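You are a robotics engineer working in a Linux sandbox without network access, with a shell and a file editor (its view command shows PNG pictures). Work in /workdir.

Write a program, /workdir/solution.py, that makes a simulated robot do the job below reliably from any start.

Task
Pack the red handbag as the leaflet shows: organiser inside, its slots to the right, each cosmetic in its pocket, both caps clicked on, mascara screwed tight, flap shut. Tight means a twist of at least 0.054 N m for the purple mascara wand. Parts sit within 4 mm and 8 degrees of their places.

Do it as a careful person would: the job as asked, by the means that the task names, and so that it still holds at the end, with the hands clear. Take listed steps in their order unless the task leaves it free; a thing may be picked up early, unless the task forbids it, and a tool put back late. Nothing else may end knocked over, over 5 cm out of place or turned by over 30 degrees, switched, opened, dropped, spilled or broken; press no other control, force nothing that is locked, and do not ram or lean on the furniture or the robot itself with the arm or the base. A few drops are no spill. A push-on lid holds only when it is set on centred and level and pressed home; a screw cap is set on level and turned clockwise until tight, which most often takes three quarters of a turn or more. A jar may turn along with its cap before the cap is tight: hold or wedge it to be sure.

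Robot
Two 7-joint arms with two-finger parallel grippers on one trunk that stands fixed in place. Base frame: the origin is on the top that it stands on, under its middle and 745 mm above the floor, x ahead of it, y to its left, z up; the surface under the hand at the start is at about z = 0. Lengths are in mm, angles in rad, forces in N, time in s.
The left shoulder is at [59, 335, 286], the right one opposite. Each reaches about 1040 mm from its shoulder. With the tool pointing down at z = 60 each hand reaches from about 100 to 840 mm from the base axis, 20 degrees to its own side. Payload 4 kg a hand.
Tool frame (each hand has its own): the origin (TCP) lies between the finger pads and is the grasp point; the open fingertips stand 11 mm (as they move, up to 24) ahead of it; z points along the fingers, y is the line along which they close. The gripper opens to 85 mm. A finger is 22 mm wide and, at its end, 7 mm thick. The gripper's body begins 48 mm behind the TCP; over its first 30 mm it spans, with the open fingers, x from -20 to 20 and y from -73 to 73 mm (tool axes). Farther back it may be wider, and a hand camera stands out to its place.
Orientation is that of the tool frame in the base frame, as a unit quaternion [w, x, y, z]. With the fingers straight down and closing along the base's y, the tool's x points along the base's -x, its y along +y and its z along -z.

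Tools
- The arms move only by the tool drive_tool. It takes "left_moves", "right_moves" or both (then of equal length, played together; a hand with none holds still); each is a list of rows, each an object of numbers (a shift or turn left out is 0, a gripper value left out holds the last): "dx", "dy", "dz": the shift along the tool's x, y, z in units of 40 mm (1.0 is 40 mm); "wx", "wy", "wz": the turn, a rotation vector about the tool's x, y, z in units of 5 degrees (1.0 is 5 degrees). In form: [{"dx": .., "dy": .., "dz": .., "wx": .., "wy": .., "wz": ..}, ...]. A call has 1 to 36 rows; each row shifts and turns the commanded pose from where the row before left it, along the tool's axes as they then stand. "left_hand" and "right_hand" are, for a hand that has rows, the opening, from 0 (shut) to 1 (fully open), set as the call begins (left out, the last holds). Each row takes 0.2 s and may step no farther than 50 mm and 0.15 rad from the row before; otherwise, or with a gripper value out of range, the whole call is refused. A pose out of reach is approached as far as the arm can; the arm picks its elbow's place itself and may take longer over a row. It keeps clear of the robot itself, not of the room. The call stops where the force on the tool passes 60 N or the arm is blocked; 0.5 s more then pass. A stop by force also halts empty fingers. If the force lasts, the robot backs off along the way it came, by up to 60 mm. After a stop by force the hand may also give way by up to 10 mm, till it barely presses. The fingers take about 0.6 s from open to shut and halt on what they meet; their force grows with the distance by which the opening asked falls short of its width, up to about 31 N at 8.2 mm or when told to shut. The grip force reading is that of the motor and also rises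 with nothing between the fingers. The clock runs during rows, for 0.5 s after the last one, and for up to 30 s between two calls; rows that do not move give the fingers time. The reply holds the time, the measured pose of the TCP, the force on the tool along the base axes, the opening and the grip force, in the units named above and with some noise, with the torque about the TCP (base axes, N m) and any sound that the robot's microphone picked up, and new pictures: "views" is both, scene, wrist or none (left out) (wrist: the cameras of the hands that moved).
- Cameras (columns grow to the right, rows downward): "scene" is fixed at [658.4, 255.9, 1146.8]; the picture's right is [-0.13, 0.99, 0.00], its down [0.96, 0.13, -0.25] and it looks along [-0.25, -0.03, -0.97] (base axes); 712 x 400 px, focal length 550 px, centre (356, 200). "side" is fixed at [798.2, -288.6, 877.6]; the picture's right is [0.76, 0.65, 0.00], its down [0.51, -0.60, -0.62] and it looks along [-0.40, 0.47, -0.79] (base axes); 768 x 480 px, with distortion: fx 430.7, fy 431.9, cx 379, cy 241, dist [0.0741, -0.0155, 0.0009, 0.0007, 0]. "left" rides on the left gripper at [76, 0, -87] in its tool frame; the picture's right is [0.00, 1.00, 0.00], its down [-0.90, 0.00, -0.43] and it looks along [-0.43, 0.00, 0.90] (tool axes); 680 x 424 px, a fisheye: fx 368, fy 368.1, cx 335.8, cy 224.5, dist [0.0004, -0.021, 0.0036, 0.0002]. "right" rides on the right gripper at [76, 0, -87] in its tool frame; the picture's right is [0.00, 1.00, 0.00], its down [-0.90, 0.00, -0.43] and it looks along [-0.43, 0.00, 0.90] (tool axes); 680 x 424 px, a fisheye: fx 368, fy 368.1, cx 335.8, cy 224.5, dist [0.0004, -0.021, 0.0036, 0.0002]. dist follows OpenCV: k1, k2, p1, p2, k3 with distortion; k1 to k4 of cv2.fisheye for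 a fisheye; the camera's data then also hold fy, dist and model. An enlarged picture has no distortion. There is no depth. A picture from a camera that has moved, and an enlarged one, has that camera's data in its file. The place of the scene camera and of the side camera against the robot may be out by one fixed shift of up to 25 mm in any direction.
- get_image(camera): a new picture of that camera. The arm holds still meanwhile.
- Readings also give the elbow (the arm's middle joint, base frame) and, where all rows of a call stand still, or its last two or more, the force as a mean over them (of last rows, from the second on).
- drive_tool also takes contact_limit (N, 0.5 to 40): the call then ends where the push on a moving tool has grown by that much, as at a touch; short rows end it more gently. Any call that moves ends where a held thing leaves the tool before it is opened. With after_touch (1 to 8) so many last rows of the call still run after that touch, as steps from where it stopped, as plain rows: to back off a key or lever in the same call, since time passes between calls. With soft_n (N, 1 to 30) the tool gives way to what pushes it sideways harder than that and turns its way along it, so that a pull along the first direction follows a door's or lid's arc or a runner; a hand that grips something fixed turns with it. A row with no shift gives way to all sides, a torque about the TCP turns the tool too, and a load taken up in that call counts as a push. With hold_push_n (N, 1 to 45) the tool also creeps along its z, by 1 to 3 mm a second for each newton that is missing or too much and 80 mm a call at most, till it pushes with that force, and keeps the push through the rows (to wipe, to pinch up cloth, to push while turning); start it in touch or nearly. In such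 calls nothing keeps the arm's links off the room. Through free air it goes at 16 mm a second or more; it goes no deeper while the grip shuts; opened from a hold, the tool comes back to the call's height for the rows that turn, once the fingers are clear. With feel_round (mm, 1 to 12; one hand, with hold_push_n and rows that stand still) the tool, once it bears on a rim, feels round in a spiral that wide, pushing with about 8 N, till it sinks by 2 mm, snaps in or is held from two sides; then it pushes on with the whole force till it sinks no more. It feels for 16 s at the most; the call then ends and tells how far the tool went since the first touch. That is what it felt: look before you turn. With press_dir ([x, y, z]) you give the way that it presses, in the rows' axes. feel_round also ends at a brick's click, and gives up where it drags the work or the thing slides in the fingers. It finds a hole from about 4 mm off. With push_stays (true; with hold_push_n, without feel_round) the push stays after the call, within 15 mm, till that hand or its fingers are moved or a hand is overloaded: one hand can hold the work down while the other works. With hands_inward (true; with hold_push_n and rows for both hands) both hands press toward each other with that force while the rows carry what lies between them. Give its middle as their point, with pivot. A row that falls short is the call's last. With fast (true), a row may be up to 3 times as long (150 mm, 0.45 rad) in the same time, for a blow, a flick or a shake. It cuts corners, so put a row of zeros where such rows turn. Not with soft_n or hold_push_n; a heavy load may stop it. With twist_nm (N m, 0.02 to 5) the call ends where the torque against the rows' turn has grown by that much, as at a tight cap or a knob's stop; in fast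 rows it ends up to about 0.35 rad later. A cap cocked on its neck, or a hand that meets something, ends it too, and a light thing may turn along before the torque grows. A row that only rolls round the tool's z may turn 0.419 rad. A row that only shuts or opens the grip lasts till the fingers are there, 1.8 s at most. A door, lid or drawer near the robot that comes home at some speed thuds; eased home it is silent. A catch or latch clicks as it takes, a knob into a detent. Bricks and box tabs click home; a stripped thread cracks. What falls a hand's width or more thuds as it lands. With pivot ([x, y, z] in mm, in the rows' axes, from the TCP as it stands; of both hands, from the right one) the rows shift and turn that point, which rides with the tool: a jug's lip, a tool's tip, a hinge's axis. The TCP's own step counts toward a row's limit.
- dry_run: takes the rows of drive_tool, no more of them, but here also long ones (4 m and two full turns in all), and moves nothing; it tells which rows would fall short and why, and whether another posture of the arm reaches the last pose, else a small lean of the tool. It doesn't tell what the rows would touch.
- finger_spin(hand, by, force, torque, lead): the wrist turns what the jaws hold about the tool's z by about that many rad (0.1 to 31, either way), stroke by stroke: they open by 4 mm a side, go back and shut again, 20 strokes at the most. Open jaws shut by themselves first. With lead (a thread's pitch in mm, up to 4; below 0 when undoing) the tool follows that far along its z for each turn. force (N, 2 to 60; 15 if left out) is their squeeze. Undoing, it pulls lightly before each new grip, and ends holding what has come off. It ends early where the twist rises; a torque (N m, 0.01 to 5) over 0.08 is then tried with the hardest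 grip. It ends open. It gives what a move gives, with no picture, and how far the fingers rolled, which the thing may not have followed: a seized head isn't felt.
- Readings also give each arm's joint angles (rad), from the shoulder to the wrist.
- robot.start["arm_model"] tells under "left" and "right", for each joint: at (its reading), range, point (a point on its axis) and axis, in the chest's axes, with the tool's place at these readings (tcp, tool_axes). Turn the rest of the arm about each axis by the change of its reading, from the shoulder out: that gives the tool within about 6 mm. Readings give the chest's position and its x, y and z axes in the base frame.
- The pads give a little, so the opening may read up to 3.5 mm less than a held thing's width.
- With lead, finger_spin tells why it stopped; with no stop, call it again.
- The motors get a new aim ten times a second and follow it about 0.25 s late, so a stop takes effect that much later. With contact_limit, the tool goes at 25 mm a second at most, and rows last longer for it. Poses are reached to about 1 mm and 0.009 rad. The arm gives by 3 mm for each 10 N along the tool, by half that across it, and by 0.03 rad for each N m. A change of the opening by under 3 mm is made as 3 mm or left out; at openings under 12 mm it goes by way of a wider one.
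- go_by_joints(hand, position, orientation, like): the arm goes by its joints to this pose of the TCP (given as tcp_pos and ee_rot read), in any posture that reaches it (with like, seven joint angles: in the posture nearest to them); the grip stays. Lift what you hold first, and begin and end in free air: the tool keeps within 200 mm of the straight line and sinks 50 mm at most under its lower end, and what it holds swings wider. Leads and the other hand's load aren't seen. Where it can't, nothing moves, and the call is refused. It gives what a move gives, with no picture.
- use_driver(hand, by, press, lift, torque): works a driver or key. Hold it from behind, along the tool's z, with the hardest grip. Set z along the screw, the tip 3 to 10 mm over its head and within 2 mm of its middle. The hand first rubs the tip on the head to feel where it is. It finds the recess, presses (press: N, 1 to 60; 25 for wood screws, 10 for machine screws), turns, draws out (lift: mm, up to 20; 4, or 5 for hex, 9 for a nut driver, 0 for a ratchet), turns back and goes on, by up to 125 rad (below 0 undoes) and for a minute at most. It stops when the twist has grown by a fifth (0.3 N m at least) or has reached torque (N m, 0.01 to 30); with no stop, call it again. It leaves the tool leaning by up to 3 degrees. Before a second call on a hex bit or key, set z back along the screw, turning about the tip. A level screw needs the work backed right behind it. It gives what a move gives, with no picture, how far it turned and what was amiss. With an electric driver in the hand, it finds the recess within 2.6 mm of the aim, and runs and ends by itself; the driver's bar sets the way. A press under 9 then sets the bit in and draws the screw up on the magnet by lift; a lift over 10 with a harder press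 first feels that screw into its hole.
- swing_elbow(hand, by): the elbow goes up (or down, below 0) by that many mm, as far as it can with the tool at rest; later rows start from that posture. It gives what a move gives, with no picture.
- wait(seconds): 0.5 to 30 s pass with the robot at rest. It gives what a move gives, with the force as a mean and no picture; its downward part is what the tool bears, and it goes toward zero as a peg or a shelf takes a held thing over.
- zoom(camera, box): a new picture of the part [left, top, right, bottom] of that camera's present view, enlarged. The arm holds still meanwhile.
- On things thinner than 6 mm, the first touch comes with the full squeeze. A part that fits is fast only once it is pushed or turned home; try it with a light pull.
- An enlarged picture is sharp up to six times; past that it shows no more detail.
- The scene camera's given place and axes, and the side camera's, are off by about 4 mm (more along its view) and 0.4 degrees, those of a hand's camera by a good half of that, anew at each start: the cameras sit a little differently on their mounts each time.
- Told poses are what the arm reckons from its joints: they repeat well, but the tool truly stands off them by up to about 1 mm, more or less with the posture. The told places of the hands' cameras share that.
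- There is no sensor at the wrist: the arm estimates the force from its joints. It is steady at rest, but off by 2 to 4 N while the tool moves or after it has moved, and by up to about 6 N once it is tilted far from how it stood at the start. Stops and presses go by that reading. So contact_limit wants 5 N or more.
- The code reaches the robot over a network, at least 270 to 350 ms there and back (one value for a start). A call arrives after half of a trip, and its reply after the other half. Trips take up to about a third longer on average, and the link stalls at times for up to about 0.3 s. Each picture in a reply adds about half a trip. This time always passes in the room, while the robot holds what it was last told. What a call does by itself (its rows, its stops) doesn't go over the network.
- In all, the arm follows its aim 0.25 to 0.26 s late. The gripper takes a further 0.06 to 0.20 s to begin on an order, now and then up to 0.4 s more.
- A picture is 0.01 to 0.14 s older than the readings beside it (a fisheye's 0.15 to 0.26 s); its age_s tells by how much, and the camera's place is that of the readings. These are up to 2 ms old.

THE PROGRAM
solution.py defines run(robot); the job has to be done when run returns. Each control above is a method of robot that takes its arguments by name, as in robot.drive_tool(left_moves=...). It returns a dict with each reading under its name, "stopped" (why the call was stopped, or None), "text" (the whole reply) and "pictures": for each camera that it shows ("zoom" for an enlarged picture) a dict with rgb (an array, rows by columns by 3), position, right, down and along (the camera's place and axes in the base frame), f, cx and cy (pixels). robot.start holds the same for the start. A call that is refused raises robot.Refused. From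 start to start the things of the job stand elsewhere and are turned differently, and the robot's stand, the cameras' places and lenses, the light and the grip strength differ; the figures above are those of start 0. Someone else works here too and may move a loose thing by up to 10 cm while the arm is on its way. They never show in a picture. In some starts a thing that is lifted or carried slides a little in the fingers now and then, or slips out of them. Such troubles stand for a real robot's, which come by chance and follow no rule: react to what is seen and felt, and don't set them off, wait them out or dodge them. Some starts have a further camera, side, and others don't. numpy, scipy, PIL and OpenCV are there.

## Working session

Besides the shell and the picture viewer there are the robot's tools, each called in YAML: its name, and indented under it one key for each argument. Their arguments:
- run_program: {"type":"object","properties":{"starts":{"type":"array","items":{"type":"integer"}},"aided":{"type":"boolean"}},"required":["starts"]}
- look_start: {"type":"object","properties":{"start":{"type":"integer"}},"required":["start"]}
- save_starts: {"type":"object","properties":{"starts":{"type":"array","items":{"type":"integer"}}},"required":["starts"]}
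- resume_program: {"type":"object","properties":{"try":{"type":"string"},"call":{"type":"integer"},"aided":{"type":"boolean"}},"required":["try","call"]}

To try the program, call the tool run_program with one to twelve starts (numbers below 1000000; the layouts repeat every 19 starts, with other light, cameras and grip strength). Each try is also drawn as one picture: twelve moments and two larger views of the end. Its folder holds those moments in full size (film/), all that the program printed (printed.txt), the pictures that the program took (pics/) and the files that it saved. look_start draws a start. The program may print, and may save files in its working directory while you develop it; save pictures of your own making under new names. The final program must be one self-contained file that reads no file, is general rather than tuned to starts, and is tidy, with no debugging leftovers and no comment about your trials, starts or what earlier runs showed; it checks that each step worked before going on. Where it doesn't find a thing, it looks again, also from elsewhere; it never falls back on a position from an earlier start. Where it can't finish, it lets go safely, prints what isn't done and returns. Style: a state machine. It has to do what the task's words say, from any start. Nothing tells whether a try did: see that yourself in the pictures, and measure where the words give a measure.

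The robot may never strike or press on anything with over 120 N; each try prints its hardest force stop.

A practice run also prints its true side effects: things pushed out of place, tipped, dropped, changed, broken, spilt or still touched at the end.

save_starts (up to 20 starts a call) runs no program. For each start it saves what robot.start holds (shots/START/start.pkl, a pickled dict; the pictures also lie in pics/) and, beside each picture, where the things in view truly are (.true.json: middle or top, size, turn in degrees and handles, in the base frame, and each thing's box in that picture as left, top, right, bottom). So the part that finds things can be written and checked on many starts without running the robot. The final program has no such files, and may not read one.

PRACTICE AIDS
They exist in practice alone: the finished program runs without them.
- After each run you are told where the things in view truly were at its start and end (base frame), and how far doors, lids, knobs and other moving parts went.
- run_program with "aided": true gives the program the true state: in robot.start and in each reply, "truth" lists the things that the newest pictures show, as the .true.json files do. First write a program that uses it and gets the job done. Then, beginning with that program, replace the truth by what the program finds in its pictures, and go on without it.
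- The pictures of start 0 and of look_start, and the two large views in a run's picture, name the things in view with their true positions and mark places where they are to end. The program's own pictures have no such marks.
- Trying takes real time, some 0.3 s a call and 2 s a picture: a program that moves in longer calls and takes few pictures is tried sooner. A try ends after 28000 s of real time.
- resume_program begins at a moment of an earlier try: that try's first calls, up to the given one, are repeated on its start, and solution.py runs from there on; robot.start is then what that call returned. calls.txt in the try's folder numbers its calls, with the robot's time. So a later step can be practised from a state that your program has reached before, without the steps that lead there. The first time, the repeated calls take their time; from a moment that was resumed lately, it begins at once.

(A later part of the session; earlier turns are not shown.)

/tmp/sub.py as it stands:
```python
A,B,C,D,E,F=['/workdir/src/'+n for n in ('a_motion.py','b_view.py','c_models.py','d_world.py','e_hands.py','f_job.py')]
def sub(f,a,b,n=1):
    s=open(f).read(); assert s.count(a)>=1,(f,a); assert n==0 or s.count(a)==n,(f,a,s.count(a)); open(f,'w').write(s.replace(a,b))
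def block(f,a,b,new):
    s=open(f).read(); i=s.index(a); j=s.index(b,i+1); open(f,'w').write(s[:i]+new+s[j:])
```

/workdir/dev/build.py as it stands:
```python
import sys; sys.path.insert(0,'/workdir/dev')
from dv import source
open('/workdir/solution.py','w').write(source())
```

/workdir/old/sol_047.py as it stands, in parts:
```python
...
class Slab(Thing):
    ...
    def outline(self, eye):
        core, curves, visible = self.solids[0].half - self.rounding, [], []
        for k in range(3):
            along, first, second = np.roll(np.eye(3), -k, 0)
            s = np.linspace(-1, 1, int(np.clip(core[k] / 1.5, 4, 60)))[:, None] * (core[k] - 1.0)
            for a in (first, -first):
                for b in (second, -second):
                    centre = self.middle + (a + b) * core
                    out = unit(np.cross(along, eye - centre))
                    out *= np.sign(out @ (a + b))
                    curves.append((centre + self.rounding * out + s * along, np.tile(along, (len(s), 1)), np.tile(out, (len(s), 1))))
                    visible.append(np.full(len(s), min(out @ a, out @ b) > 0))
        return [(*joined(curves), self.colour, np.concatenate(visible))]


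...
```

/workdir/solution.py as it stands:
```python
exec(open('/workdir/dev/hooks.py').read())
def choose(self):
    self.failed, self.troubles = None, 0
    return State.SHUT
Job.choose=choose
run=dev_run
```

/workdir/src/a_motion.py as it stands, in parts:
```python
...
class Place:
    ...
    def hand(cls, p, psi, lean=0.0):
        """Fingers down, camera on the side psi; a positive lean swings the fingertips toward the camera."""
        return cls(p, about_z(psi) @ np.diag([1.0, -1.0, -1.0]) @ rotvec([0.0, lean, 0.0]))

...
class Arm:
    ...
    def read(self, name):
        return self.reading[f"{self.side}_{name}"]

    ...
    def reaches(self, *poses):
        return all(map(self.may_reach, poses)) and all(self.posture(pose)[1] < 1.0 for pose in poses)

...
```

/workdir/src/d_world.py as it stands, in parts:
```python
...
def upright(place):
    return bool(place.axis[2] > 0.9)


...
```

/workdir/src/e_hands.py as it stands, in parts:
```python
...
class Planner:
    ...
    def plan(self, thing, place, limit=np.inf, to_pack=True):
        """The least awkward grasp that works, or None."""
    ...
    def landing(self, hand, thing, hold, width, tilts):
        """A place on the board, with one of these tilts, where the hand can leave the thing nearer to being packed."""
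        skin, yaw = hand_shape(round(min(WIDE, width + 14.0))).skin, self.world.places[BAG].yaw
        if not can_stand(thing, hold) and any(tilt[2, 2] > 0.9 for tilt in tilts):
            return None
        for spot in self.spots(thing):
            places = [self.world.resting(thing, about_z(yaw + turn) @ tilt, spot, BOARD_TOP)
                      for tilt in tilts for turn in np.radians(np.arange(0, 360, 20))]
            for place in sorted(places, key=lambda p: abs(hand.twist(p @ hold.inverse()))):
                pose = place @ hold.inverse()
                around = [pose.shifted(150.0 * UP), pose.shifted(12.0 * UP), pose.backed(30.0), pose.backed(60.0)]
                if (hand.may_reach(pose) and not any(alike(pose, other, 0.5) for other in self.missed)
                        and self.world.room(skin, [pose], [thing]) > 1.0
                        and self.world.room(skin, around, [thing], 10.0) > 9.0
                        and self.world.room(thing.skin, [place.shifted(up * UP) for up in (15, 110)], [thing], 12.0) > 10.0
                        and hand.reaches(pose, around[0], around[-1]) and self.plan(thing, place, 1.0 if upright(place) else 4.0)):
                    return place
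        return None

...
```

```bash
cd /workdir; grep -H "SHUT" -A8 runs/056_start{3,9,15}/log.txt | grep -v "==" | cut -c1-200 | head -30; python3 dev/build.py; awk 'length>130{print FILENAME": "FNR": "length}' src/*.py; python3 -m pyflakes solution.py 2>&1 | head; wc solution.py; cat src/b_view.py
```

```text
runs/056_start3/log.txt- #18 drive l 29  [284.0, 600.0, 399.6] F [0.0, -1.1, 0.3] op 85.2 E [91, 350, 705]   t 50.5
runs/056_start3/log.txt- #19 drive r 23 {'right_hand': 0.59} [192.7, 262.9, 281.8] F [-0.5, 0.8, 1.0] op 50.1 E [105, -39, 587]   t 56.4
runs/056_start3/log.txt- #20 drive r 2  [190.8, 263.3, 249.3] F [-0.7, 0.5, 0.3] op 50.1 E [104, -37, 584]   t 57.7
runs/056_start3/log.txt- #21 drive r 13 {'contact_limit': 6.0} [191.3, 263.1, 194.5] F [0.7, 0.2, 1.9] op 50.1 E [104, -29, 576]   t 61.1
runs/056_start3/log.txt-    NEAR flap -2
runs/056_start3/log.txt-    NEAR handbag -2
runs/056_start3/log.txt- #22 drive r 36  [313.0, 259.1, 269.2] F [-0.8, 0.7, 0.0] op 50.4 E [176, -25, 551]   t 69.2
runs/056_start3/log.txt- #23 drive r 23  [376.3, 257.3, 244.8] F [-0.2, 0.0, 0.9] op 50.1 E [219, -15, 515]  heard: click t 74.7
--
runs/056_start9/log.txt- #21 drive l 29  [283.9, 599.6, 401.0] F [-0.3, -0.5, -1.0] op 85.1 E [78, 362, 705]   t 56.1
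runs/056_start9/log.txt- #22 drive r 22 {'right_hand': 0.59} [155.9, 220.6, 281.4] F [-0.4, -1.7, -0.6] op 49.9 E [125, -89, 625]   t 62.0
runs/056_start9/log.txt- #23 drive r 2  [159.3, 221.3, 285.1] F [-2.8, -0.7, -1.7] op 50.4 E [126, -90, 625]   t 63.3
runs/056_start9/log.txt- #24 drive r 2  [157.7, 220.6, 248.2] F [-1.7, 0.7, 1.5] op 50.4 E [127, -87, 623]   t 64.5
runs/056_start9/log.txt- #25 drive r 12 {'contact_limit': 6.0} [157.9, 221.5, 194.4] F [-0.1, -0.4, 0.6] op 49.9 E [131, -73, 611]   t 67.8
runs/056_start9/log.txt-    NEAR flap -2
runs/056_start9/log.txt-    NEAR handbag -2
runs/056_start9/log.txt- #26 drive r 36  [280.9, 217.2, 268.9] F [-3.7, 0.2, 0.1] op 50.4 E [182, -80, 601]   t 75.9
--
runs/056_start15/log.txt- #21 drive l 29  [285.4, 600.2, 399.9] F [0.9, -0.7, 1.1] op 85.1 E [82, 359, 705]   t 56.2
runs/056_start15/log.txt- #22 drive r 23 {'right_hand': 0.59} [161.8, 232.1, 283.1] F [1.2, 1.4, -0.4] op 49.9 E [103, -75, 618]   t 62.3
runs/056_start15/log.txt- #23 drive r 2  [164.6, 232.1, 249.7] F [0.6, 0.8, 0.2] op 50.4 E [105, -71, 614]   t 63.5
runs/056_start15/log.txt- #24 drive r 13 {'contact_limit': 6.0} [164.5, 232.6, 193.3] F [-0.3, -0.2, -0.6] op 50.4 E [104, -59, 605]   t 66.9
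runs/056_start15/log.txt-    NEAR flap -2
runs/056_start15/log.txt-    NEAR handbag -2
runs/056_start15/log.txt- #25 drive r 36  [287.0, 235.6, 268.5] F [0.4, 0.2, -0.8] op 49.9 E [167, -56, 587]   t 75.1
runs/056_start15/log.txt- #26 drive r 23  [349.2, 237.9, 243.2] F [-0.5, 1.6, 0.3] op 49.9 E [204, -43, 557]  heard: click t 80.5
src/c_models.py: 120: 133
src/e_hands.py: 375: 131
python3.13: No module named pyflakes
  1986  11918 104343 solution.py
# ---------------------------------------------------------------- pictures

CAMERA_AXES = ("right", "down", "along")
MIXED = np.array([[0.3, 0.3, 0.3], [1.0, -1.0, 0.0], [0.5, 0.5, -1.0]])
# Against the grey of the board: hue and how far it may stray (degrees), range of saturation, range of value.
COLOURS = {"red": (350, 18, 0.28, 1.0, 0.06, 1.3), "pink": (343, 16, 0.16, 0.42, 0.55, 3.0),
           "gold": (44, 11.5, 0.32, 1.0, 0.25, 3.0), "orange": (26.5, 9, 0.42, 1.0, 0.3, 3.0),
           "beige": (22, 11, 0.14, 0.38, 0.3, 3.0), "teal": (178, 22, 0.22, 1.0, 0.15, 3.0),
           "purple": (266, 20, 0.2, 1.0, 0.1, 3.0), "black": (0, 180, 0.0, 0.25, 0.0, 0.56)}
LOOKALIKES = {"pink": "red", "black": "red", "red": "pink", "orange": "gold", "gold": "orange"}
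# By how much each colour exceeds its surroundings in red, green and blue.
SENSES = {"gold": [0.5, 0.3, -0.8], "red": [0.9, -0.7, -0.2], "purple": [0.2, -0.8, 0.6], "teal": [-0.9, 0.5, 0.4],
          "orange": [0.8, 0.0, -0.8], "pink": [0.8, -0.8, 0.0], "black": [-0.33, -0.33, -0.33]}


class Camera:
    """What is learnt about a camera: its shift and turn away from where it is told to be, and its grey."""

    def __init__(self, picture):
        self.picture, self.mount = picture, np.zeros(6)
        self.grey, self.balanced = np.median(picture["rgb"].reshape(-1, 3), 0), False


class View:
    """A picture with its camera and with what stood in front of that, as pairs of a thing and its place."""

    def __init__(self, picture, camera, screens=()):
        self.picture, self.camera, self.screens = picture, camera, list(screens)
        self.rgb = cv2.GaussianBlur(picture["rgb"].astype(np.float32), (0, 0), 0.7)
        self.height, self.width = self.rgb.shape[:2]
        self.told_axes = np.array([picture[k] for k in CAMERA_AXES], float)
        self.told_at = np.array(picture["position"], float)
        self.focal = np.array([picture["f"], picture.get("fy", picture["f"])], float)
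        self.centre = np.array([picture["cx"], picture["cy"]], float) - 0.5

    def frame(self, mount=None):
        mount = self.camera.mount if mount is None else mount
        return rotvec(mount[3:]) @ self.told_axes, self.told_at + self.told_axes.T @ mount[:3]

    @property
    def eye(self):
        return self.frame()[1]

    def project(self, points, mount=None):
        axes, eye = self.frame(mount)
        q = (np.asarray(points, float) - eye) @ axes.T
        model, k = self.picture.get("model"), self.picture.get("dist")
        if model == "fisheye":
            r = np.hypot(q[..., 0], q[..., 1]) + 1e-9
            a = np.minimum(np.arctan2(r, q[..., 2]), 1.5)
            flat = q[..., :2] * (a * (1 + k[0] * a**2 + k[1] * a**4 + k[2] * a**6 + k[3] * a**8) / r)[..., None]
        else:
            flat = q[..., :2] / np.maximum(q[..., 2:], 1.0)
            if model == "radial":
                r2 = np.minimum((flat**2).sum(-1, keepdims=True), 2.0)
                flat = flat * (1 + k[0] * r2 + k[1] * r2**2)
        return flat * self.focal + self.centre

    def rays(self, pixels):
        flat = (np.asarray(pixels, float) - self.centre) / self.focal
        model, k = self.picture.get("model"), self.picture.get("dist")
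        seen = np.linalg.norm(flat, axis=-1, keepdims=True) + 1e-9
        a = seen
        for _ in range(8 * bool(model)):
            a = seen / (1 + k[0] * a**2 + k[1] * a**4 + (k[2] * a**6 + k[3] * a**8) * (model == "fisheye"))
        side, ahead = (np.sin(a), np.cos(a)) if model == "fisheye" else (a, np.ones_like(a))
        return unit(np.concatenate([flat / seen * side, ahead], -1) @ self.frame()[0])

    def on_level(self, pixels, z):
        rays, eye = self.rays(pixels), self.eye
        return eye + rays * (z - eye[2]) / np.minimum(rays[..., 2:], -1e-3)

    def shows(self, pixels, margin=3):
        return ((pixels >= margin) & (pixels <= [self.width - 1 - margin, self.height - 1 - margin])).all(-1)

    def sample(self, image, pixels):
        flat = pixels.reshape(len(pixels), -1, 2).astype(np.float32)
        found = cv2.remap(image, flat[..., 0], flat[..., 1], cv2.INTER_LINEAR, borderMode=cv2.BORDER_REPLICATE)
        return found.reshape(pixels.shape[:-1] + image.shape[2:])

    def coloured(self, colour, pixels=None):
        """Which of these pixels, or of all, have this colour."""
        rgb = self.rgb if pixels is None else self.sample(self.rgb, pixels[:, None])
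        hue, saturation, value = cv2.split(cv2.cvtColor((rgb / self.camera.grey).astype(np.float32), cv2.COLOR_RGB2HSV))
        middle, stray, pale, strong, dark, bright = COLOURS[colour]
        mask = (np.abs((hue - middle + 180) % 360 - 180) <= stray) & (pale <= saturation) & (saturation <= strong)
        mask &= (dark <= value) & (value <= bright)
        return mask if pixels is None else mask[:, 0]

    def edges(self, points, tangents, outward, reach, colour):
        """Search across each model edge, reach mm either way, for the best step from outside to this colour.

        With no colour, any step will do.
        Gives the pixels found, the normals, mm per pixel and the height of each step.
        """
        pixels = self.project(points)
        along = unit(self.project(points + 0.2 * tangents) - pixels)
        normals = np.stack([along[:, 1], -along[:, 0]], 1)
        normals *= np.where(((self.project(points + 0.2 * outward) - pixels) * normals).sum(1) < 0, -1, 1)[:, None]
        scale = np.maximum((points - self.eye) @ self.told_axes[2], 20.0) / self.focal[0]
        half = int(np.clip(np.ceil(reach / np.median(scale)), 2, 70))
        offsets = np.arange(-half - 2, half + 3)
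        grid = pixels[:, None] + offsets[None, :, None] * normals[:, None]
        profile = sum(self.sample(self.rgb, grid + k * along[:, None]) for k in (-3, -1.5, 0, 1.5, 3)) / 5
        step = (profile[:, 1:-3] - profile[:, 3:-1]) * 0.7 + (profile[:, :-4] - profile[:, 4:]) * 0.3
        score = np.linalg.norm(step @ MIXED.T, axis=2) if colour is None else step @ SENSES[colour]
        peaks = np.zeros_like(score)
        inner = score[:, 1:-1]
        peaks[:, 1:-1] = inner * ((inner >= score[:, :-2]) & (inner >= score[:, 2:]))
        best = np.clip((peaks * (1 - 0.5 * (offsets[2:-2] / half) ** 2)).argmax(1), 1, score.shape[1] - 2)
        index = np.arange(len(points))
        before, top, after = (score[index, best + k] for k in (-1, 0, 1))
        fine = np.clip(0.5 * (before - after) / np.minimum(before - 2 * top + after, -1e-3), -0.5, 0.5)
        found = pixels + (best - half + fine)[:, None] * normals
        return found, normals, scale, peaks[index, best] * self.shows(found) * self.shows(pixels)


def fit_edges(views, outline, guess, spread, reaches=(4.0, 2.0, 1.0, 0.6), mount_spread=None):
    """Fit a model's parameters to the edges in the views, and on request the camera's mount with them.

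    outline(parameters, view, hide) gives groups of (points, tangents, outward, colour, visible).
    Gives the parameters and the share of the visible outline that lies on an edge.
    """
    guess, spread = np.array(guess, float), np.array(spread, float)
    count, mount = len(guess), views[0].camera.mount
    if mount_spread is not None:
        guess, spread = np.r_[guess, mount], np.r_[spread, mount_spread]
    now, share = np.zeros(len(guess)), 0.0
    for reach in reaches:
        values = guess + now * spread
        found, total = [], 0
        for view in views:
            for number, (points, tangents, outward, colour, visible) in enumerate(outline(values[:count], view, True)):
                keep = np.flatnonzero(visible & view.shows(view.project(points)))
                if len(keep):
                    pixels, normals, scale, height = view.edges(points[keep], tangents[keep], outward[keep], reach, colour)
                    good = height > 2.5
                    weight = np.clip(height / 10.0, 0.3, 1.0)
                    found.append((view, number, keep[good], pixels[good], normals[good], scale[good], weight[good]))
                    total += len(keep)
        if sum(len(f[2]) for f in found) < 8:
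            return values[:count], 0.0
        weights = np.concatenate([f[6] for f in found])
        pixel_size = np.concatenate([f[5] for f in found])

        def misses(x):
            values = guess + x * spread
            trial = values[count:] if mount_spread is not None else None
            groups = {id(view): outline(values[:count], view, False) for view in views}
            return np.concatenate([((view.project(groups[id(view)][number][0][keep], trial) - pixels) * normals).sum(1)
                                   * scale for view, number, keep, pixels, normals, scale, _ in found])

        miss = misses(now)
        slopes = np.stack([(misses(now + 0.01 * e) - miss) / 0.01 for e in np.eye(len(now))], 1)
        change, width = np.zeros(len(now)), np.maximum(0.25 * reach, 0.5 * pixel_size)
        for _ in range(12):
            w = weights / (1 + ((miss + slopes @ change) / width) ** 2) ** 2 / (3.0 * width) ** 2
            change = -np.linalg.solve(slopes.T @ (slopes * w[:, None]) + np.eye(len(now)), slopes.T @ (w * miss) + now)
        now = now + change
        share = float((np.abs(miss + slopes @ change) < np.maximum(0.35, 0.8 * pixel_size)).sum() / total)
        if mount_spread is not None:
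            mount[:] = (guess + now * spread)[count:]
    return (guess + now * spread)[:count], share


def ring(centre, radius, count=36, axes=np.eye(3)):
    """Points, tangents and outward directions of a circle about the third of the axes."""
    a = np.arange(count) * 2 * np.pi / count
    outward = np.cos(a)[:, None] * axes[:, 0] + np.sin(a)[:, None] * axes[:, 1]
    return np.asarray(centre) + radius * outward, np.cross(axes[:, 2], outward), outward


def oblong(centre, half_x, half_y, corner=0.0, counts=(10, 10)):
    """The same for a level rectangle with rounded corners."""
    parts = []
    for k in range(4):
        out, tangent = heading(k * np.pi / 2), heading((k + 1) * np.pi / 2)
        depth, half = (half_x, half_y) if k % 2 == 0 else (half_y, half_x)
        s = (np.arange(counts[k % 2]) + 0.5) / counts[k % 2] * 2 - 1
        points = depth * out + s[:, None] * (half - max(corner, 1.0)) * tangent
        parts.append((points, np.tile(tangent, (len(s), 1)), np.tile(out, (len(s), 1))))
        if corner > 3:
            arc = np.array([heading((k + a) * np.pi / 2) for a in (0.15, 0.38, 0.62, 0.85)])
            parts.append(((depth - corner) * out + (half - corner) * tangent + corner * arc, np.cross(UP, arc), arc))
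    points, tangents, outward = (np.concatenate(p) for p in zip(*parts))
    return points + centre, tangents, outward


def joined(curves):
    return tuple(np.concatenate(p) for p in zip(*curves))
```

```bash
cd /workdir; python3 - <<'EOF'
exec(open('/tmp/sub.py').read())
sub(C,"""                    curves.append((centre + self.rounding * out + s * along, np.tile(along, (len(s), 1)), np.tile(out, (len(s), 1))))
""","""                    points = centre + self.rounding * out + s * along
                    curves.append((points, np.tile(along, (len(s), 1)), np.tile(out, (len(s), 1))))
""")
sub(E,"""                        and hand.reaches(pose, around[0], around[-1]) and self.plan(thing, place, 1.0 if upright(place) else 4.0)):
""","""                        and hand.reaches(pose, around[0], around[-1])
                        and self.plan(thing, place, 1.0 if upright(place) else 4.0)):
""")
EOF
python3 dev/build.py; python3 -c "import ast;ast.parse(open('solution.py').read())"; cp solution.py old/sol_057.py
```

```text
(no output)
```

run_program:
  starts: [152,153,154,155,156,158,160,161,162,163,166,167]

```text
start 152: the program ran to its end; ended at 792 s after 404 calls; force stops 0; side effects: none; picture: runs/057_start152/film.png
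truly, at the start (base frame, mm): red handbag middle [355.0, 293.0, 80.0], turned 90.0 degrees; beige organiser middle [251.0, 34.0, 72.0], turned 90.0 degrees; gold lipstick middle [371.0, -37.0, 46.0], turned 90.0 degrees; purple mascara middle [371.0, 33.0, 41.0], turned 90.0 degrees; teal perfume spray middle [523.0, 239.0, 40.0], turned 43.0 degrees; orange serum bottle middle [415.0, 493.0, 69.0], turned 90.0 degrees; pink highlighter carton middle [305.0, 513.0, 46.0], turned 90.0 degrees; black blusher compact middle [305.0, 593.0, 40.0], turned 90.0 degrees; gold lipstick cap middle [463.0, -108.0, 10.0], turned 120.0 degrees; purple mascara wand middle [451.0, 33.0, 70.0], turned 90.0 degrees; teal perfume cap middle [450.0, 103.0, 35.0], turned 90.0 degrees; steel wand stand middle [451.0, 33.0, 49.0], turned 90.0 degrees; red handbag flap middle [245.0, 292.0, 163.0], turned to 172.0 degrees (shut 0.0, open 172.0); white work board middle [345.0, 293.0, 11.0], turned 90.0 degrees
truly, at the end (base frame, mm): red handbag middle [356.0, 293.0, 80.0], turned 90.0 degrees; beige organiser middle [356.0, 294.0, 78.0], turned 90.0 degrees; gold lipstick middle [357.0, 198.0, 71.0], turned 126.0 degrees; purple mascara middle [357.0, 230.0, 66.0], turned -139.0 degrees; teal perfume spray middle [357.0, 262.0, 75.0], turned 42.0 degrees; orange serum bottle middle [355.0, 327.0, 82.0], turned 90.0 degrees; pink highlighter carton middle [356.0, 363.0, 71.0], turned 90.0 degrees; black blusher compact middle [355.0, 394.0, 65.0], turned 90.0 degrees; gold lipstick cap middle [357.0, 198.0, 90.0], turned -2.0 degrees; purple mascara wand middle [357.0, 230.0, 91.0], turned -179.0 degrees; teal perfume cap middle [357.0, 262.0, 108.0], turned 90.0 degrees; handbag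 leaflet middle [40.0, 615.0, 133.0], turned 81.0 degrees; red handbag flap middle [376.0, 293.0, 126.0], turned to -0.0 degrees (shut 0.0, open 172.0)
truly, parts that move: red handbag flap turns from 0 (shut) to 172 (open) degrees: 172 at the start, -0 to 172 on the way, -0 at the end
The handbag is packed and shut.

start 153: the program ran to its end; ended at 788 s after 404 calls; force stops 0; side effects: none; picture: runs/057_start153/film.png
truly, at the start (base frame, mm): red handbag middle [374.0, 303.0, 80.0], turned 89.0 degrees; beige organiser middle [263.0, 48.0, 72.0], turned 89.0 degrees; gold lipstick middle [381.0, -27.0, 46.0], turned 89.0 degrees; purple mascara middle [383.0, 43.0, 41.0], turned 89.0 degrees; teal perfume spray middle [385.0, 113.0, 50.0], turned 89.0 degrees; orange serum bottle middle [439.0, 502.0, 69.0], turned 89.0 degrees; pink highlighter carton middle [329.0, 524.0, 46.0], turned 89.0 degrees; black blusher compact middle [331.0, 604.0, 40.0], turned 89.0 degrees; gold lipstick cap middle [461.0, -29.0, 31.0], turned 89.0 degrees; purple mascara wand middle [463.0, 41.0, 70.0], turned 89.0 degrees; teal perfume cap middle [464.0, 111.0, 35.0], turned 89.0 degrees; red handbag flap middle [264.0, 306.0, 163.0], turned to 172.0 degrees (shut 0.0, open 172.0); steel wand stand middle [463.0, 41.0, 49.0], turned 89.0 degrees; white work board middle [364.0, 303.0, 11.0], turned 89.0 degrees
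truly, at the end (base frame, mm): red handbag middle [375.0, 303.0, 80.0], turned 88.0 degrees; beige organiser middle [375.0, 304.0, 78.0], turned 88.0 degrees; gold lipstick middle [373.0, 208.0, 71.0], turned 138.0 degrees; purple mascara middle [374.0, 240.0, 66.0], turned 62.0 degrees; teal perfume spray middle [374.0, 273.0, 75.0], turned 89.0 degrees; orange serum bottle middle [376.0, 337.0, 82.0], turned 88.0 degrees; pink highlighter carton middle [378.0, 373.0, 71.0], turned 88.0 degrees; black blusher compact middle [378.0, 406.0, 65.0], turned 88.0 degrees; gold lipstick cap middle [373.0, 208.0, 90.0], turned 103.0 degrees; purple mascara wand middle [374.0, 240.0, 91.0], turned 64.0 degrees; teal perfume cap middle [374.0, 273.0, 108.0], turned 88.0 degrees; red handbag flap middle [396.0, 303.0, 126.0], turned to -0.0 degrees (shut 0.0, open 172.0); handbag leaflet middle [3.0, 657.0, 133.0], turned 100.0 degrees
truly, parts that move: red handbag flap turns from 0 (shut) to 172 (open) degrees: 172 at the start, -0 to 172 on the way, -0 at the end
grasp: the organiser is not between the fingers
grasp: the lipstick slipped out of the fingers
The handbag is packed and shut.

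start 154: the program ran to its end; ended at 792 s after 415 calls; force stops 0; side effects: none; picture: runs/057_start154/film.png
truly, at the start (base frame, mm): red handbag middle [366.0, 314.0, 80.0], turned 91.0 degrees; beige organiser middle [264.0, 55.0, 72.0], turned 91.0 degrees; gold lipstick middle [385.0, -15.0, 46.0], turned 91.0 degrees; purple mascara middle [384.0, 55.0, 41.0], turned 91.0 degrees; teal perfume spray middle [383.0, 125.0, 50.0], turned 91.0 degrees; orange serum bottle middle [423.0, 515.0, 69.0], turned 91.0 degrees; pink highlighter carton middle [313.0, 534.0, 46.0], turned 91.0 degrees; black blusher compact middle [312.0, 614.0, 40.0], turned 91.0 degrees; gold lipstick cap middle [481.0, -76.0, 10.0], turned -66.0 degrees; purple mascara wand middle [464.0, 56.0, 70.0], turned 91.0 degrees; teal perfume cap middle [463.0, 126.0, 35.0], turned 91.0 degrees; steel wand stand middle [464.0, 56.0, 49.0], turned 91.0 degrees; red handbag flap middle [256.0, 313.0, 163.0], turned to 172.0 degrees (shut 0.0, open 172.0); white work board middle [356.0, 314.0, 11.0], turned 91.0 degrees
truly, at the end (base frame, mm): red handbag middle [366.0, 314.0, 80.0], turned 91.0 degrees; beige organiser middle [367.0, 315.0, 78.0], turned 91.0 degrees; gold lipstick middle [369.0, 219.0, 71.0], turned 125.0 degrees; purple mascara middle [368.0, 252.0, 66.0], turned 169.0 degrees; teal perfume spray middle [368.0, 284.0, 75.0], turned 90.0 degrees; orange serum bottle middle [366.0, 349.0, 82.0], turned 91.0 degrees; pink highlighter carton middle [366.0, 385.0, 71.0], turned 90.0 degrees; black blusher compact middle [366.0, 416.0, 65.0], turned 91.0 degrees; gold lipstick cap middle [369.0, 219.0, 90.0], turned -66.0 degrees;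 purple mascara wand middle [368.0, 252.0, 91.0], turned 155.0 degrees; teal perfume cap middle [368.0, 284.0, 108.0], turned 90.0 degrees; red handbag flap middle [387.0, 315.0, 126.0], turned to -0.0 degrees (shut 0.0, open 172.0); handbag leaflet middle [-5.0, 620.0, 133.0], turned 85.0 degrees
truly, parts that move: red handbag flap turns from 0 (shut) to 172 (open) degrees: 172 at the start, -0 to 172 on the way, -0 at the end
set_down: go_by_joints was refused: it found no way there; nothing moved
The handbag is packed and shut.

start 155: the program ran to its end; ended at 704 s after 359 calls; force stops 0; side effects: none; picture: runs/057_start155/film.png
truly, at the start (base frame, mm): red handbag middle [346.0, 328.0, 80.0], turned 88.0 degrees; beige organiser middle [232.0, 74.0, 72.0], turned 88.0 degrees; gold lipstick middle [417.0, -65.0, 36.0], turned -6.0 degrees; purple mascara middle [351.0, 68.0, 41.0], turned 88.0 degrees; teal perfume spray middle [354.0, 137.0, 50.0], turned 88.0 degrees; orange serum bottle middle [413.0, 526.0, 69.0], turned 88.0 degrees; pink highlighter carton middle [304.0, 550.0, 46.0], turned 88.0 degrees; black blusher compact middle [307.0, 630.0, 40.0], turned 88.0 degrees; gold lipstick cap middle [429.0, -5.0, 31.0], turned 88.0 degrees; purple mascara wand middle [431.0, 65.0, 70.0], turned 88.0 degrees; teal perfume cap middle [434.0, 135.0, 35.0], turned 88.0 degrees; steel wand stand middle [431.0, 65.0, 49.0], turned 88.0 degrees; red handbag flap middle [236.0, 332.0, 163.0], turned to 172.0 degrees (shut 0.0, open 172.0); white work board middle [336.0, 328.0, 11.0], turned 88.0 degrees
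truly, at the end (base frame, mm): red handbag middle [346.0, 328.0, 80.0], turned 88.0 degrees; beige organiser middle [347.0, 328.0, 78.0], turned 88.0 degrees; gold lipstick middle [344.0, 231.0, 71.0], turned 32.0 degrees; purple mascara middle [345.0, 264.0, 66.0], turned -163.0 degrees; teal perfume spray middle [346.0, 296.0, 75.0], turned 89.0 degrees; orange serum bottle middle [349.0, 361.0, 82.0], turned 81.0 degrees; pink highlighter carton middle [349.0, 397.0, 71.0], turned 89.0 degrees; black blusher compact middle [349.0, 429.0, 65.0], turned 88.0 degrees; gold lipstick cap middle [344.0, 231.0, 90.0], turned 101.0 degrees; purple mascara wand middle [345.0, 264.0, 91.0], turned -176.0 degrees; teal perfume cap middle [346.0, 296.0, 108.0], turned 87.0 degrees; red handbag flap middle [367.0, 327.0, 126.0], turned to -0.0 degrees (shut 0.0, open 172.0); handbag leaflet middle [-34.0, 636.0, 133.0], turned 103.0 degrees
truly, parts that move: red handbag flap turns from 0 (shut) to 172 (open) degrees: 172 at the start, -0 to 172 on the way, -0 at the end
The handbag is packed and shut.

start 156: the program ran to its end; ended at 849 s after 407 calls; force stops 0; side effects: none; picture: runs/057_start156/film.png
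truly, at the start (base frame, mm): red handbag middle [343.0, 327.0, 80.0], turned 88.0 degrees; beige organiser middle [230.0, 73.0, 72.0], turned 88.0 degrees; gold lipstick middle [546.0, 50.0, 9.0], turned 87.0 degrees; purple mascara middle [350.0, 67.0, 41.0], turned 88.0 degrees; teal perfume spray middle [352.0, 137.0, 50.0], turned 88.0 degrees; orange serum bottle middle [410.0, 525.0, 69.0], turned 88.0 degrees; pink highlighter carton middle [301.0, 549.0, 46.0], turned 88.0 degrees; black blusher compact middle [303.0, 629.0, 40.0], turned 88.0 degrees; gold lipstick cap middle [530.0, -73.0, 10.0], turned -127.0 degrees; purple mascara wand middle [430.0, 64.0, 70.0], turned 88.0 degrees; teal perfume cap middle [432.0, 134.0, 35.0], turned 88.0 degrees; steel wand stand middle [430.0, 64.0, 49.0], turned 88.0 degrees; red handbag flap middle [233.0, 331.0, 163.0], turned to 172.0 degrees (shut 0.0, open 172.0); white work board middle [333.0, 328.0, 11.0], turned 88.0 degrees
truly, at the end (base frame, mm): red handbag middle [344.0, 327.0, 80.0], turned 88.0 degrees; beige organiser middle [344.0, 328.0, 78.0], turned 88.0 degrees; gold lipstick middle [341.0, 232.0, 71.0], turned -14.0 degrees; purple mascara middle [343.0, 264.0, 66.0], turned -169.0 degrees; teal perfume spray middle [343.0, 297.0, 75.0], turned 88.0 degrees; orange serum bottle middle [346.0, 362.0, 82.0], turned 87.0 degrees; pink highlighter carton middle [348.0, 397.0, 71.0], turned 88.0 degrees; black blusher compact middle [348.0, 429.0, 65.0], turned 86.0 degrees; gold lipstick cap middle [341.0, 232.0, 90.0], turned -22.0 degrees; purple mascara wand middle [343.0, 264.0, 91.0], turned 178.0 degrees; teal perfume cap middle [343.0, 297.0, 108.0], turned 88.0 degrees; red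 handbag flap middle [364.0, 327.0, 126.0], turned to -0.0 degrees (shut 0.0, open 172.0)
truly, parts that move: red handbag flap turns from 0 (shut) to 172 (open) degrees: 172 at the start, -0 to 172 on the way, -0 at the end
The handbag is packed and shut.

start 158: the program ran to its end; ended at 738 s after 385 calls; force stops 0; side effects: none; picture: runs/057_start158/film.png
truly, at the start (base frame, mm): red handbag middle [347.0, 312.0, 80.0], turned 86.0 degrees; beige organiser middle [225.0, 61.0, 72.0], turned 86.0 degrees; gold lipstick middle [446.0, -86.0, 36.0], turned -36.0 degrees; purple mascara middle [345.0, 51.0, 41.0], turned 86.0 degrees; teal perfume spray middle [514.0, 305.0, 40.0], turned -71.0 degrees; orange serum bottle middle [420.0, 507.0, 69.0], turned 86.0 degrees; pink highlighter carton middle [312.0, 535.0, 46.0], turned 86.0 degrees; black blusher compact middle [317.0, 614.0, 40.0], turned 86.0 degrees; gold lipstick cap middle [420.0, -24.0, 31.0], turned 86.0 degrees; purple mascara wand middle [424.0, 46.0, 70.0], turned 86.0 degrees; teal perfume cap middle [429.0, 116.0, 35.0], turned 86.0 degrees; steel wand stand middle [424.0, 46.0, 49.0], turned 86.0 degrees; red handbag flap middle [237.0, 319.0, 163.0], turned to 172.0 degrees (shut 0.0, open 172.0); white work board middle [337.0, 312.0, 11.0], turned 86.0 degrees
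truly, at the end (base frame, mm): red handbag middle [348.0, 312.0, 80.0], turned 86.0 degrees; beige organiser middle [348.0, 313.0, 78.0], turned 86.0 degrees; gold lipstick middle [341.0, 217.0, 71.0], turned -11.0 degrees; purple mascara middle [344.0, 250.0, 66.0], turned -152.0 degrees; teal perfume spray middle [346.0, 282.0, 75.0], turned -69.0 degrees; orange serum bottle middle [351.0, 346.0, 82.0], turned 86.0 degrees; pink highlighter carton middle [354.0, 382.0, 71.0], turned 85.0 degrees; black blusher compact middle [356.0, 413.0, 65.0], turned 86.0 degrees; gold lipstick cap middle [341.0, 217.0, 90.0], turned 99.0 degrees; purple mascara wand middle [344.0, 250.0, 91.0], turned -165.0 degrees; teal perfume cap middle [346.0, 282.0, 108.0], turned 86.0 degrees; red handbag flap middle [368.0, 310.0, 126.0], turned to -0.0 degrees (shut 0.0, open 172.0); handbag leaflet middle [-37.0, 626.0, 133.0], turned 92.0 degrees
truly, parts that move: red handbag flap turns from 0 (shut) to 172 (open) degrees: 172 at the start, -0 to 172 on the way, -0 at the end
The handbag is packed and shut.

start 160: the program ran to its end; ended at 782 s after 392 calls; force stops 0; side effects: none; picture: runs/057_start160/film.png
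truly, at the start (base frame, mm): red handbag middle [343.0, 310.0, 80.0], turned 86.0 degrees; beige organiser middle [221.0, 59.0, 72.0], turned 86.0 degrees; gold lipstick middle [336.0, -21.0, 46.0], turned 86.0 degrees; purple mascara middle [340.0, 49.0, 41.0], turned 86.0 degrees; teal perfume spray middle [345.0, 119.0, 50.0], turned 86.0 degrees; orange serum bottle middle [417.0, 505.0, 69.0], turned 86.0 degrees; pink highlighter carton middle [308.0, 533.0, 46.0], turned 86.0 degrees; black blusher compact middle [314.0, 612.0, 40.0], turned 86.0 degrees; gold lipstick cap middle [415.0, -26.0, 31.0], turned 86.0 degrees; purple mascara wand middle [420.0, 44.0, 70.0], turned 86.0 degrees; teal perfume cap middle [425.0, 114.0, 35.0], turned 86.0 degrees; red handbag flap middle [233.0, 317.0, 163.0], turned to 172.0 degrees (shut 0.0, open 172.0); steel wand stand middle [420.0, 44.0, 49.0], turned 86.0 degrees; white work board middle [333.0, 310.0, 11.0], turned 86.0 degrees
truly, at the end (base frame, mm): red handbag middle [344.0, 310.0, 80.0], turned 86.0 degrees; beige organiser middle [345.0, 311.0, 78.0], turned 86.0 degrees; gold lipstick middle [338.0, 215.0, 71.0], turned 120.0 degrees; purple mascara middle [340.0, 248.0, 66.0], turned -166.0 degrees; teal perfume spray middle [343.0, 280.0, 75.0], turned 85.0 degrees; orange serum bottle middle [347.0, 344.0, 82.0], turned 86.0 degrees; pink highlighter carton middle [350.0, 380.0, 71.0], turned 86.0 degrees; black blusher compact middle [352.0, 412.0, 65.0], turned 86.0 degrees; gold lipstick cap middle [338.0, 216.0, 91.0], turned 101.0 degrees; purple mascara wand middle [340.0, 248.0, 91.0], turned 180.0 degrees; teal perfume cap middle [343.0, 280.0, 108.0], turned 86.0 degrees; red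 handbag flap middle [364.0, 309.0, 126.0], turned to -0.0 degrees (shut 0.0, open 172.0); handbag leaflet middle [-21.0, 662.0, 133.0], turned 91.0 degrees
truly, parts that move: red handbag flap turns from 0 (shut) to 172 (open) degrees: 172 at the start, -0 to 172 on the way, -0 at the end
grasp: the organiser slipped out of the fingers
insert: the lipstick does not go in
The handbag is packed and shut.

start 161: the program ran to its end; ended at 991 s after 473 calls; force stops 0; side effects: none; picture: runs/057_start161/film.png
truly, at the start (base frame, mm): red handbag middle [313.0, 305.0, 80.0], turned 89.0 degrees; beige organiser middle [201.0, 49.0, 72.0], turned 89.0 degrees; gold lipstick middle [320.0, -25.0, 46.0], turned 89.0 degrees; purple mascara middle [321.0, 45.0, 41.0], turned 89.0 degrees; teal perfume spray middle [323.0, 115.0, 50.0], turned 89.0 degrees; orange serum bottle middle [374.0, 504.0, 69.0], turned 89.0 degrees; pink highlighter carton middle [265.0, 526.0, 46.0], turned 89.0 degrees; black blusher compact middle [266.0, 606.0, 40.0], turned 89.0 degrees; gold lipstick cap middle [454.0, -90.0, 9.0], turned -81.0 degrees; purple mascara wand middle [401.0, 43.0, 70.0], turned 89.0 degrees; teal perfume cap middle [403.0, 113.0, 35.0], turned 89.0 degrees; red handbag flap middle [203.0, 308.0, 163.0], turned to 172.0 degrees (shut 0.0, open 172.0); white work board middle [301.0, 305.0, 11.0], turned 89.0 degrees; steel wand stand middle [401.0, 43.0, 49.0], turned 89.0 degrees
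truly, at the end (base frame, mm): red handbag middle [313.0, 304.0, 80.0], turned 88.0 degrees; beige organiser middle [313.0, 304.0, 78.0], turned 88.0 degrees; gold lipstick middle [310.0, 209.0, 71.0], turned 122.0 degrees; purple mascara middle [311.0, 241.0, 66.0], turned 59.0 degrees; teal perfume spray middle [312.0, 273.0, 75.0], turned 90.0 degrees; orange serum bottle middle [314.0, 338.0, 82.0], turned 89.0 degrees; pink highlighter carton middle [314.0, 373.0, 71.0], turned 87.0 degrees; black blusher compact middle [316.0, 405.0, 65.0], turned 88.0 degrees; gold lipstick cap middle [310.0, 209.0, 90.0], turned 146.0 degrees; purple mascara wand middle [311.0, 241.0, 91.0], turned 22.0 degrees; teal perfume cap middle [312.0, 273.0, 108.0], turned 89.0 degrees; red handbag flap middle [333.0, 303.0, 126.0], turned to -0.0 degrees (shut 0.0, open 172.0)
truly, parts that move: red handbag flap turns from 0 (shut) to 172 (open) degrees: 172 at the start, -0 to 172 on the way, -0 at the end
grasp: the lipstick cap is not between the fingers
insert: the highlighter carton does not go in
The handbag is packed and shut.

start 162: the program ran to its end; ended at 816 s after 415 calls; force stops 0; side effects: none; picture: runs/057_start162/film.png
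truly, at the start (base frame, mm): red handbag middle [437.0, 191.0, 80.0], turned 44.0 degrees; beige organiser middle [178.0, 87.0, 72.0], turned 44.0 degrees; gold lipstick middle [210.0, -49.0, 46.0], turned 44.0 degrees; purple mascara middle [260.0, -1.0, 41.0], turned 44.0 degrees; teal perfume spray middle [300.0, 313.0, 40.0], turned -170.0 degrees; orange serum bottle middle [622.0, 287.0, 69.0], turned 44.0 degrees; pink highlighter carton middle [560.0, 380.0, 46.0], turned 44.0 degrees; black blusher compact middle [617.0, 435.0, 40.0], turned 44.0 degrees; gold lipstick cap middle [265.0, -107.0, 31.0], turned 44.0 degrees; purple mascara wand middle [316.0, -58.0, 70.0], turned 44.0 degrees; teal perfume cap middle [366.0, -10.0, 35.0], turned 44.0 degrees; red handbag flap middle [360.0, 270.0, 163.0], turned to 172.0 degrees (shut 0.0, open 172.0); steel wand stand middle [316.0, -58.0, 49.0], turned 44.0 degrees; handbag leaflet middle [289.0, 597.0, 133.0], turned 50.0 degrees; white work board middle [430.0, 198.0, 11.0], turned 44.0 degrees
truly, at the end (base frame, mm): red handbag middle [437.0, 191.0, 80.0], turned 44.0 degrees; beige organiser middle [438.0, 190.0, 78.0], turned 44.0 degrees; gold lipstick middle [370.0, 124.0, 71.0], turned 44.0 degrees; purple mascara middle [393.0, 146.0, 66.0], turned 17.0 degrees; teal perfume spray middle [416.0, 169.0, 75.0], turned 161.0 degrees; orange serum bottle middle [462.0, 214.0, 82.0], turned 44.0 degrees; pink highlighter carton middle [488.0, 237.0, 71.0], turned 44.0 degrees; black blusher compact middle [511.0, 260.0, 65.0], turned 45.0 degrees; gold lipstick cap middle [370.0, 124.0, 90.0], turned 44.0 degrees; purple mascara wand middle [393.0, 146.0, 91.0], turned 17.0 degrees; teal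 perfume cap middle [416.0, 169.0, 109.0], turned 32.0 degrees; handbag leaflet middle [289.0, 597.0, 133.0], turned 50.0 degrees
truly, parts that move: red handbag flap turns from 0 (shut) to 172 (open) degrees: 172 at the start, -0 to 172 on the way, -0 at the end
set_down: go_by_joints was refused: it found no way there; nothing moved
grasp: the perfume cap is not between the fingers
The handbag is packed and shut.

start 163: the program ran to its end; ended at 690 s after 359 calls; force stops 0; side effects: none; picture: runs/057_start163/film.png
truly, at the start (base frame, mm): red handbag middle [337.0, 303.0, 80.0], turned 86.0 degrees; beige organiser middle [215.0, 53.0, 72.0], turned 86.0 degrees; gold lipstick middle [473.0, -77.0, 36.0], turned 103.0 degrees; purple mascara middle [335.0, 43.0, 41.0], turned 86.0 degrees; teal perfume spray middle [340.0, 113.0, 50.0], turned 86.0 degrees; orange serum bottle middle [411.0, 499.0, 69.0], turned 86.0 degrees; pink highlighter carton middle [302.0, 526.0, 46.0], turned 86.0 degrees; black blusher compact middle [308.0, 606.0, 40.0], turned 86.0 degrees; gold lipstick cap middle [410.0, -33.0, 31.0], turned 86.0 degrees; purple mascara wand middle [415.0, 37.0, 70.0], turned 86.0 degrees; teal perfume cap middle [420.0, 107.0, 35.0], turned 86.0 degrees; steel wand stand middle [415.0, 37.0, 49.0], turned 86.0 degrees; red handbag flap middle [228.0, 310.0, 163.0], turned to 172.0 degrees (shut 0.0, open 172.0); white work board middle [327.0, 304.0, 11.0], turned 86.0 degrees
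truly, at the end (base frame, mm): red handbag middle [339.0, 303.0, 80.0], turned 86.0 degrees; beige organiser middle [341.0, 302.0, 78.0], turned 86.0 degrees; gold lipstick middle [333.0, 205.0, 71.0], turned 121.0 degrees; purple mascara middle [336.0, 238.0, 66.0], turned -133.0 degrees; teal perfume spray middle [339.0, 272.0, 75.0], turned 88.0 degrees; orange serum bottle middle [343.0, 335.0, 82.0], turned 86.0 degrees; pink highlighter carton middle [346.0, 370.0, 71.0], turned 86.0 degrees; black blusher compact middle [349.0, 402.0, 65.0], turned 86.0 degrees; gold lipstick cap middle [333.0, 205.0, 90.0], turned 117.0 degrees; purple mascara wand middle [336.0, 238.0, 91.0], turned -171.0 degrees; teal perfume cap middle [339.0, 272.0, 108.0], turned 85.0 degrees; red handbag flap middle [359.0, 302.0, 126.0], turned to -0.0 degrees (shut 0.0, open 172.0); handbag leaflet middle [-35.0, 609.0, 133.0], turned 86.0 degrees
truly, parts that move: red handbag flap turns from 0 (shut) to 172 (open) degrees: 172 at the start, -0 to 172 on the way, -0 at the end
The handbag is packed and shut.

start 166: the program ran to its end; ended at 704 s after 368 calls; force stops 0; side effects: none; picture: runs/057_start166/film.png
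truly, at the start (base frame, mm): red handbag middle [376.0, 329.0, 80.0], turned 89.0 degrees; beige organiser middle [267.0, 73.0, 72.0], turned 89.0 degrees; gold lipstick middle [385.0, -1.0, 46.0], turned 89.0 degrees; purple mascara middle [387.0, 69.0, 41.0], turned 89.0 degrees; teal perfume spray middle [492.0, -70.0, 40.0], turned 2.0 degrees; orange serum bottle middle [439.0, 528.0, 69.0], turned 89.0 degrees; pink highlighter carton middle [329.0, 550.0, 46.0], turned 89.0 degrees; black blusher compact middle [330.0, 630.0, 40.0], turned 89.0 degrees; gold lipstick cap middle [465.0, -2.0, 31.0], turned 89.0 degrees; purple mascara wand middle [467.0, 68.0, 70.0], turned 89.0 degrees; teal perfume cap middle [468.0, 138.0, 35.0], turned 89.0 degrees; steel wand stand middle [467.0, 68.0, 49.0], turned 89.0 degrees; red handbag flap middle [266.0, 331.0, 163.0], turned to 172.0 degrees (shut 0.0, open 172.0); white work board middle [366.0, 329.0, 11.0], turned 89.0 degrees
truly, at the end (base frame, mm): red handbag middle [376.0, 329.0, 80.0], turned 89.0 degrees; beige organiser middle [377.0, 329.0, 78.0], turned 89.0 degrees; gold lipstick middle [375.0, 233.0, 71.0], turned 123.0 degrees; purple mascara middle [376.0, 266.0, 66.0], turned -166.0 degrees; teal perfume spray middle [377.0, 297.0, 75.0], turned 5.0 degrees; orange serum bottle middle [378.0, 363.0, 82.0], turned 89.0 degrees; pink highlighter carton middle [379.0, 398.0, 71.0], turned 89.0 degrees; black blusher compact middle [379.0, 430.0, 65.0], turned 89.0 degrees; gold lipstick cap middle [375.0, 233.0, 90.0], turned 104.0 degrees; purple mascara wand middle [376.0, 266.0, 91.0], turned -179.0 degrees; teal perfume cap middle [377.0, 297.0, 108.0], turned 89.0 degrees; red handbag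 flap middle [397.0, 329.0, 126.0], turned to -0.0 degrees (shut 0.0, open 172.0); handbag leaflet middle [14.0, 658.0, 133.0], turned 102.0 degrees
truly, parts that move: red handbag flap turns from 0 (shut) to 172 (open) degrees: 172 at the start, -0 to 172 on the way, -0 at the end
The handbag is packed and shut.

start 167: the program ran to its end; ended at 877 s after 424 calls; force stops 0; side effects: none; picture: runs/057_start167/film.png
truly, at the start (base frame, mm): red handbag middle [315.0, 307.0, 80.0], turned 92.0 degrees; beige organiser middle [218.0, 45.0, 72.0], turned 92.0 degrees; gold lipstick middle [340.0, -23.0, 46.0], turned 92.0 degrees; purple mascara middle [338.0, 47.0, 41.0], turned 92.0 degrees; teal perfume spray middle [105.0, 89.0, 11.0], turned -106.0 degrees; orange serum bottle middle [369.0, 508.0, 69.0], turned 92.0 degrees; pink highlighter carton middle [258.0, 525.0, 46.0], turned 92.0 degrees; black blusher compact middle [256.0, 605.0, 40.0], turned 92.0 degrees; gold lipstick cap middle [420.0, -20.0, 31.0], turned 92.0 degrees; purple mascara wand middle [418.0, 50.0, 70.0], turned 92.0 degrees; teal perfume cap middle [416.0, 120.0, 35.0], turned 92.0 degrees; red handbag flap middle [205.0, 303.0, 163.0], turned to 172.0 degrees (shut 0.0, open 172.0); white work board middle [305.0, 306.0, 11.0], turned 92.0 degrees
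truly, at the end (base frame, mm): red handbag middle [316.0, 307.0, 80.0], turned 92.0 degrees; beige organiser middle [317.0, 307.0, 78.0], turned 92.0 degrees; gold lipstick middle [320.0, 210.0, 71.0], turned 125.0 degrees; purple mascara middle [319.0, 243.0, 66.0], turned -147.0 degrees; teal perfume spray middle [318.0, 275.0, 75.0], turned -167.0 degrees; orange serum bottle middle [315.0, 340.0, 82.0], turned 92.0 degrees; pink highlighter carton middle [315.0, 376.0, 71.0], turned 92.0 degrees; black blusher compact middle [313.0, 407.0, 65.0], turned 92.0 degrees; gold lipstick cap middle [320.0, 210.0, 90.0], turned 125.0 degrees; purple mascara wand middle [319.0, 243.0, 91.0], turned 173.0 degrees; teal perfume cap middle [318.0, 275.0, 109.0], turned 92.0 degrees; red handbag flap middle [336.0, 307.0, 126.0], turned to -0.0 degrees (shut 0.0, open 172.0)
truly, parts that move: red handbag flap turns from 0 (shut) to 172 (open) degrees: 172 at the start, -0 to 172 on the way, -0 at the end
grasp: the organiser is not between the fingers
The handbag is packed and shut.
```

```bash
cd /workdir; ls runs/057_start163 runs/057_start163/film | head -40; head -5 runs/057_start163/calls.txt; grep -n -i "heard\|stopped" runs/057_start163/calls.txt | head -20
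```

```text
runs/057_start163:
calls.txt
film
film.png
pics
printed.txt
solution.py

runs/057_start163/film:
00_0s.png
01_20s.png
02_60s.png
03_89s.png
04_115s.png
05_166s.png
06_208s.png
07_291s.png
08_362s.png
09_453s.png
10_626s.png
11_690s.png
1 5.4 s drive_tool
2 12.0 s drive_tool
3 13.1 s swing_elbow
4 13.4 s get_image
5 15.2 s get_image
```

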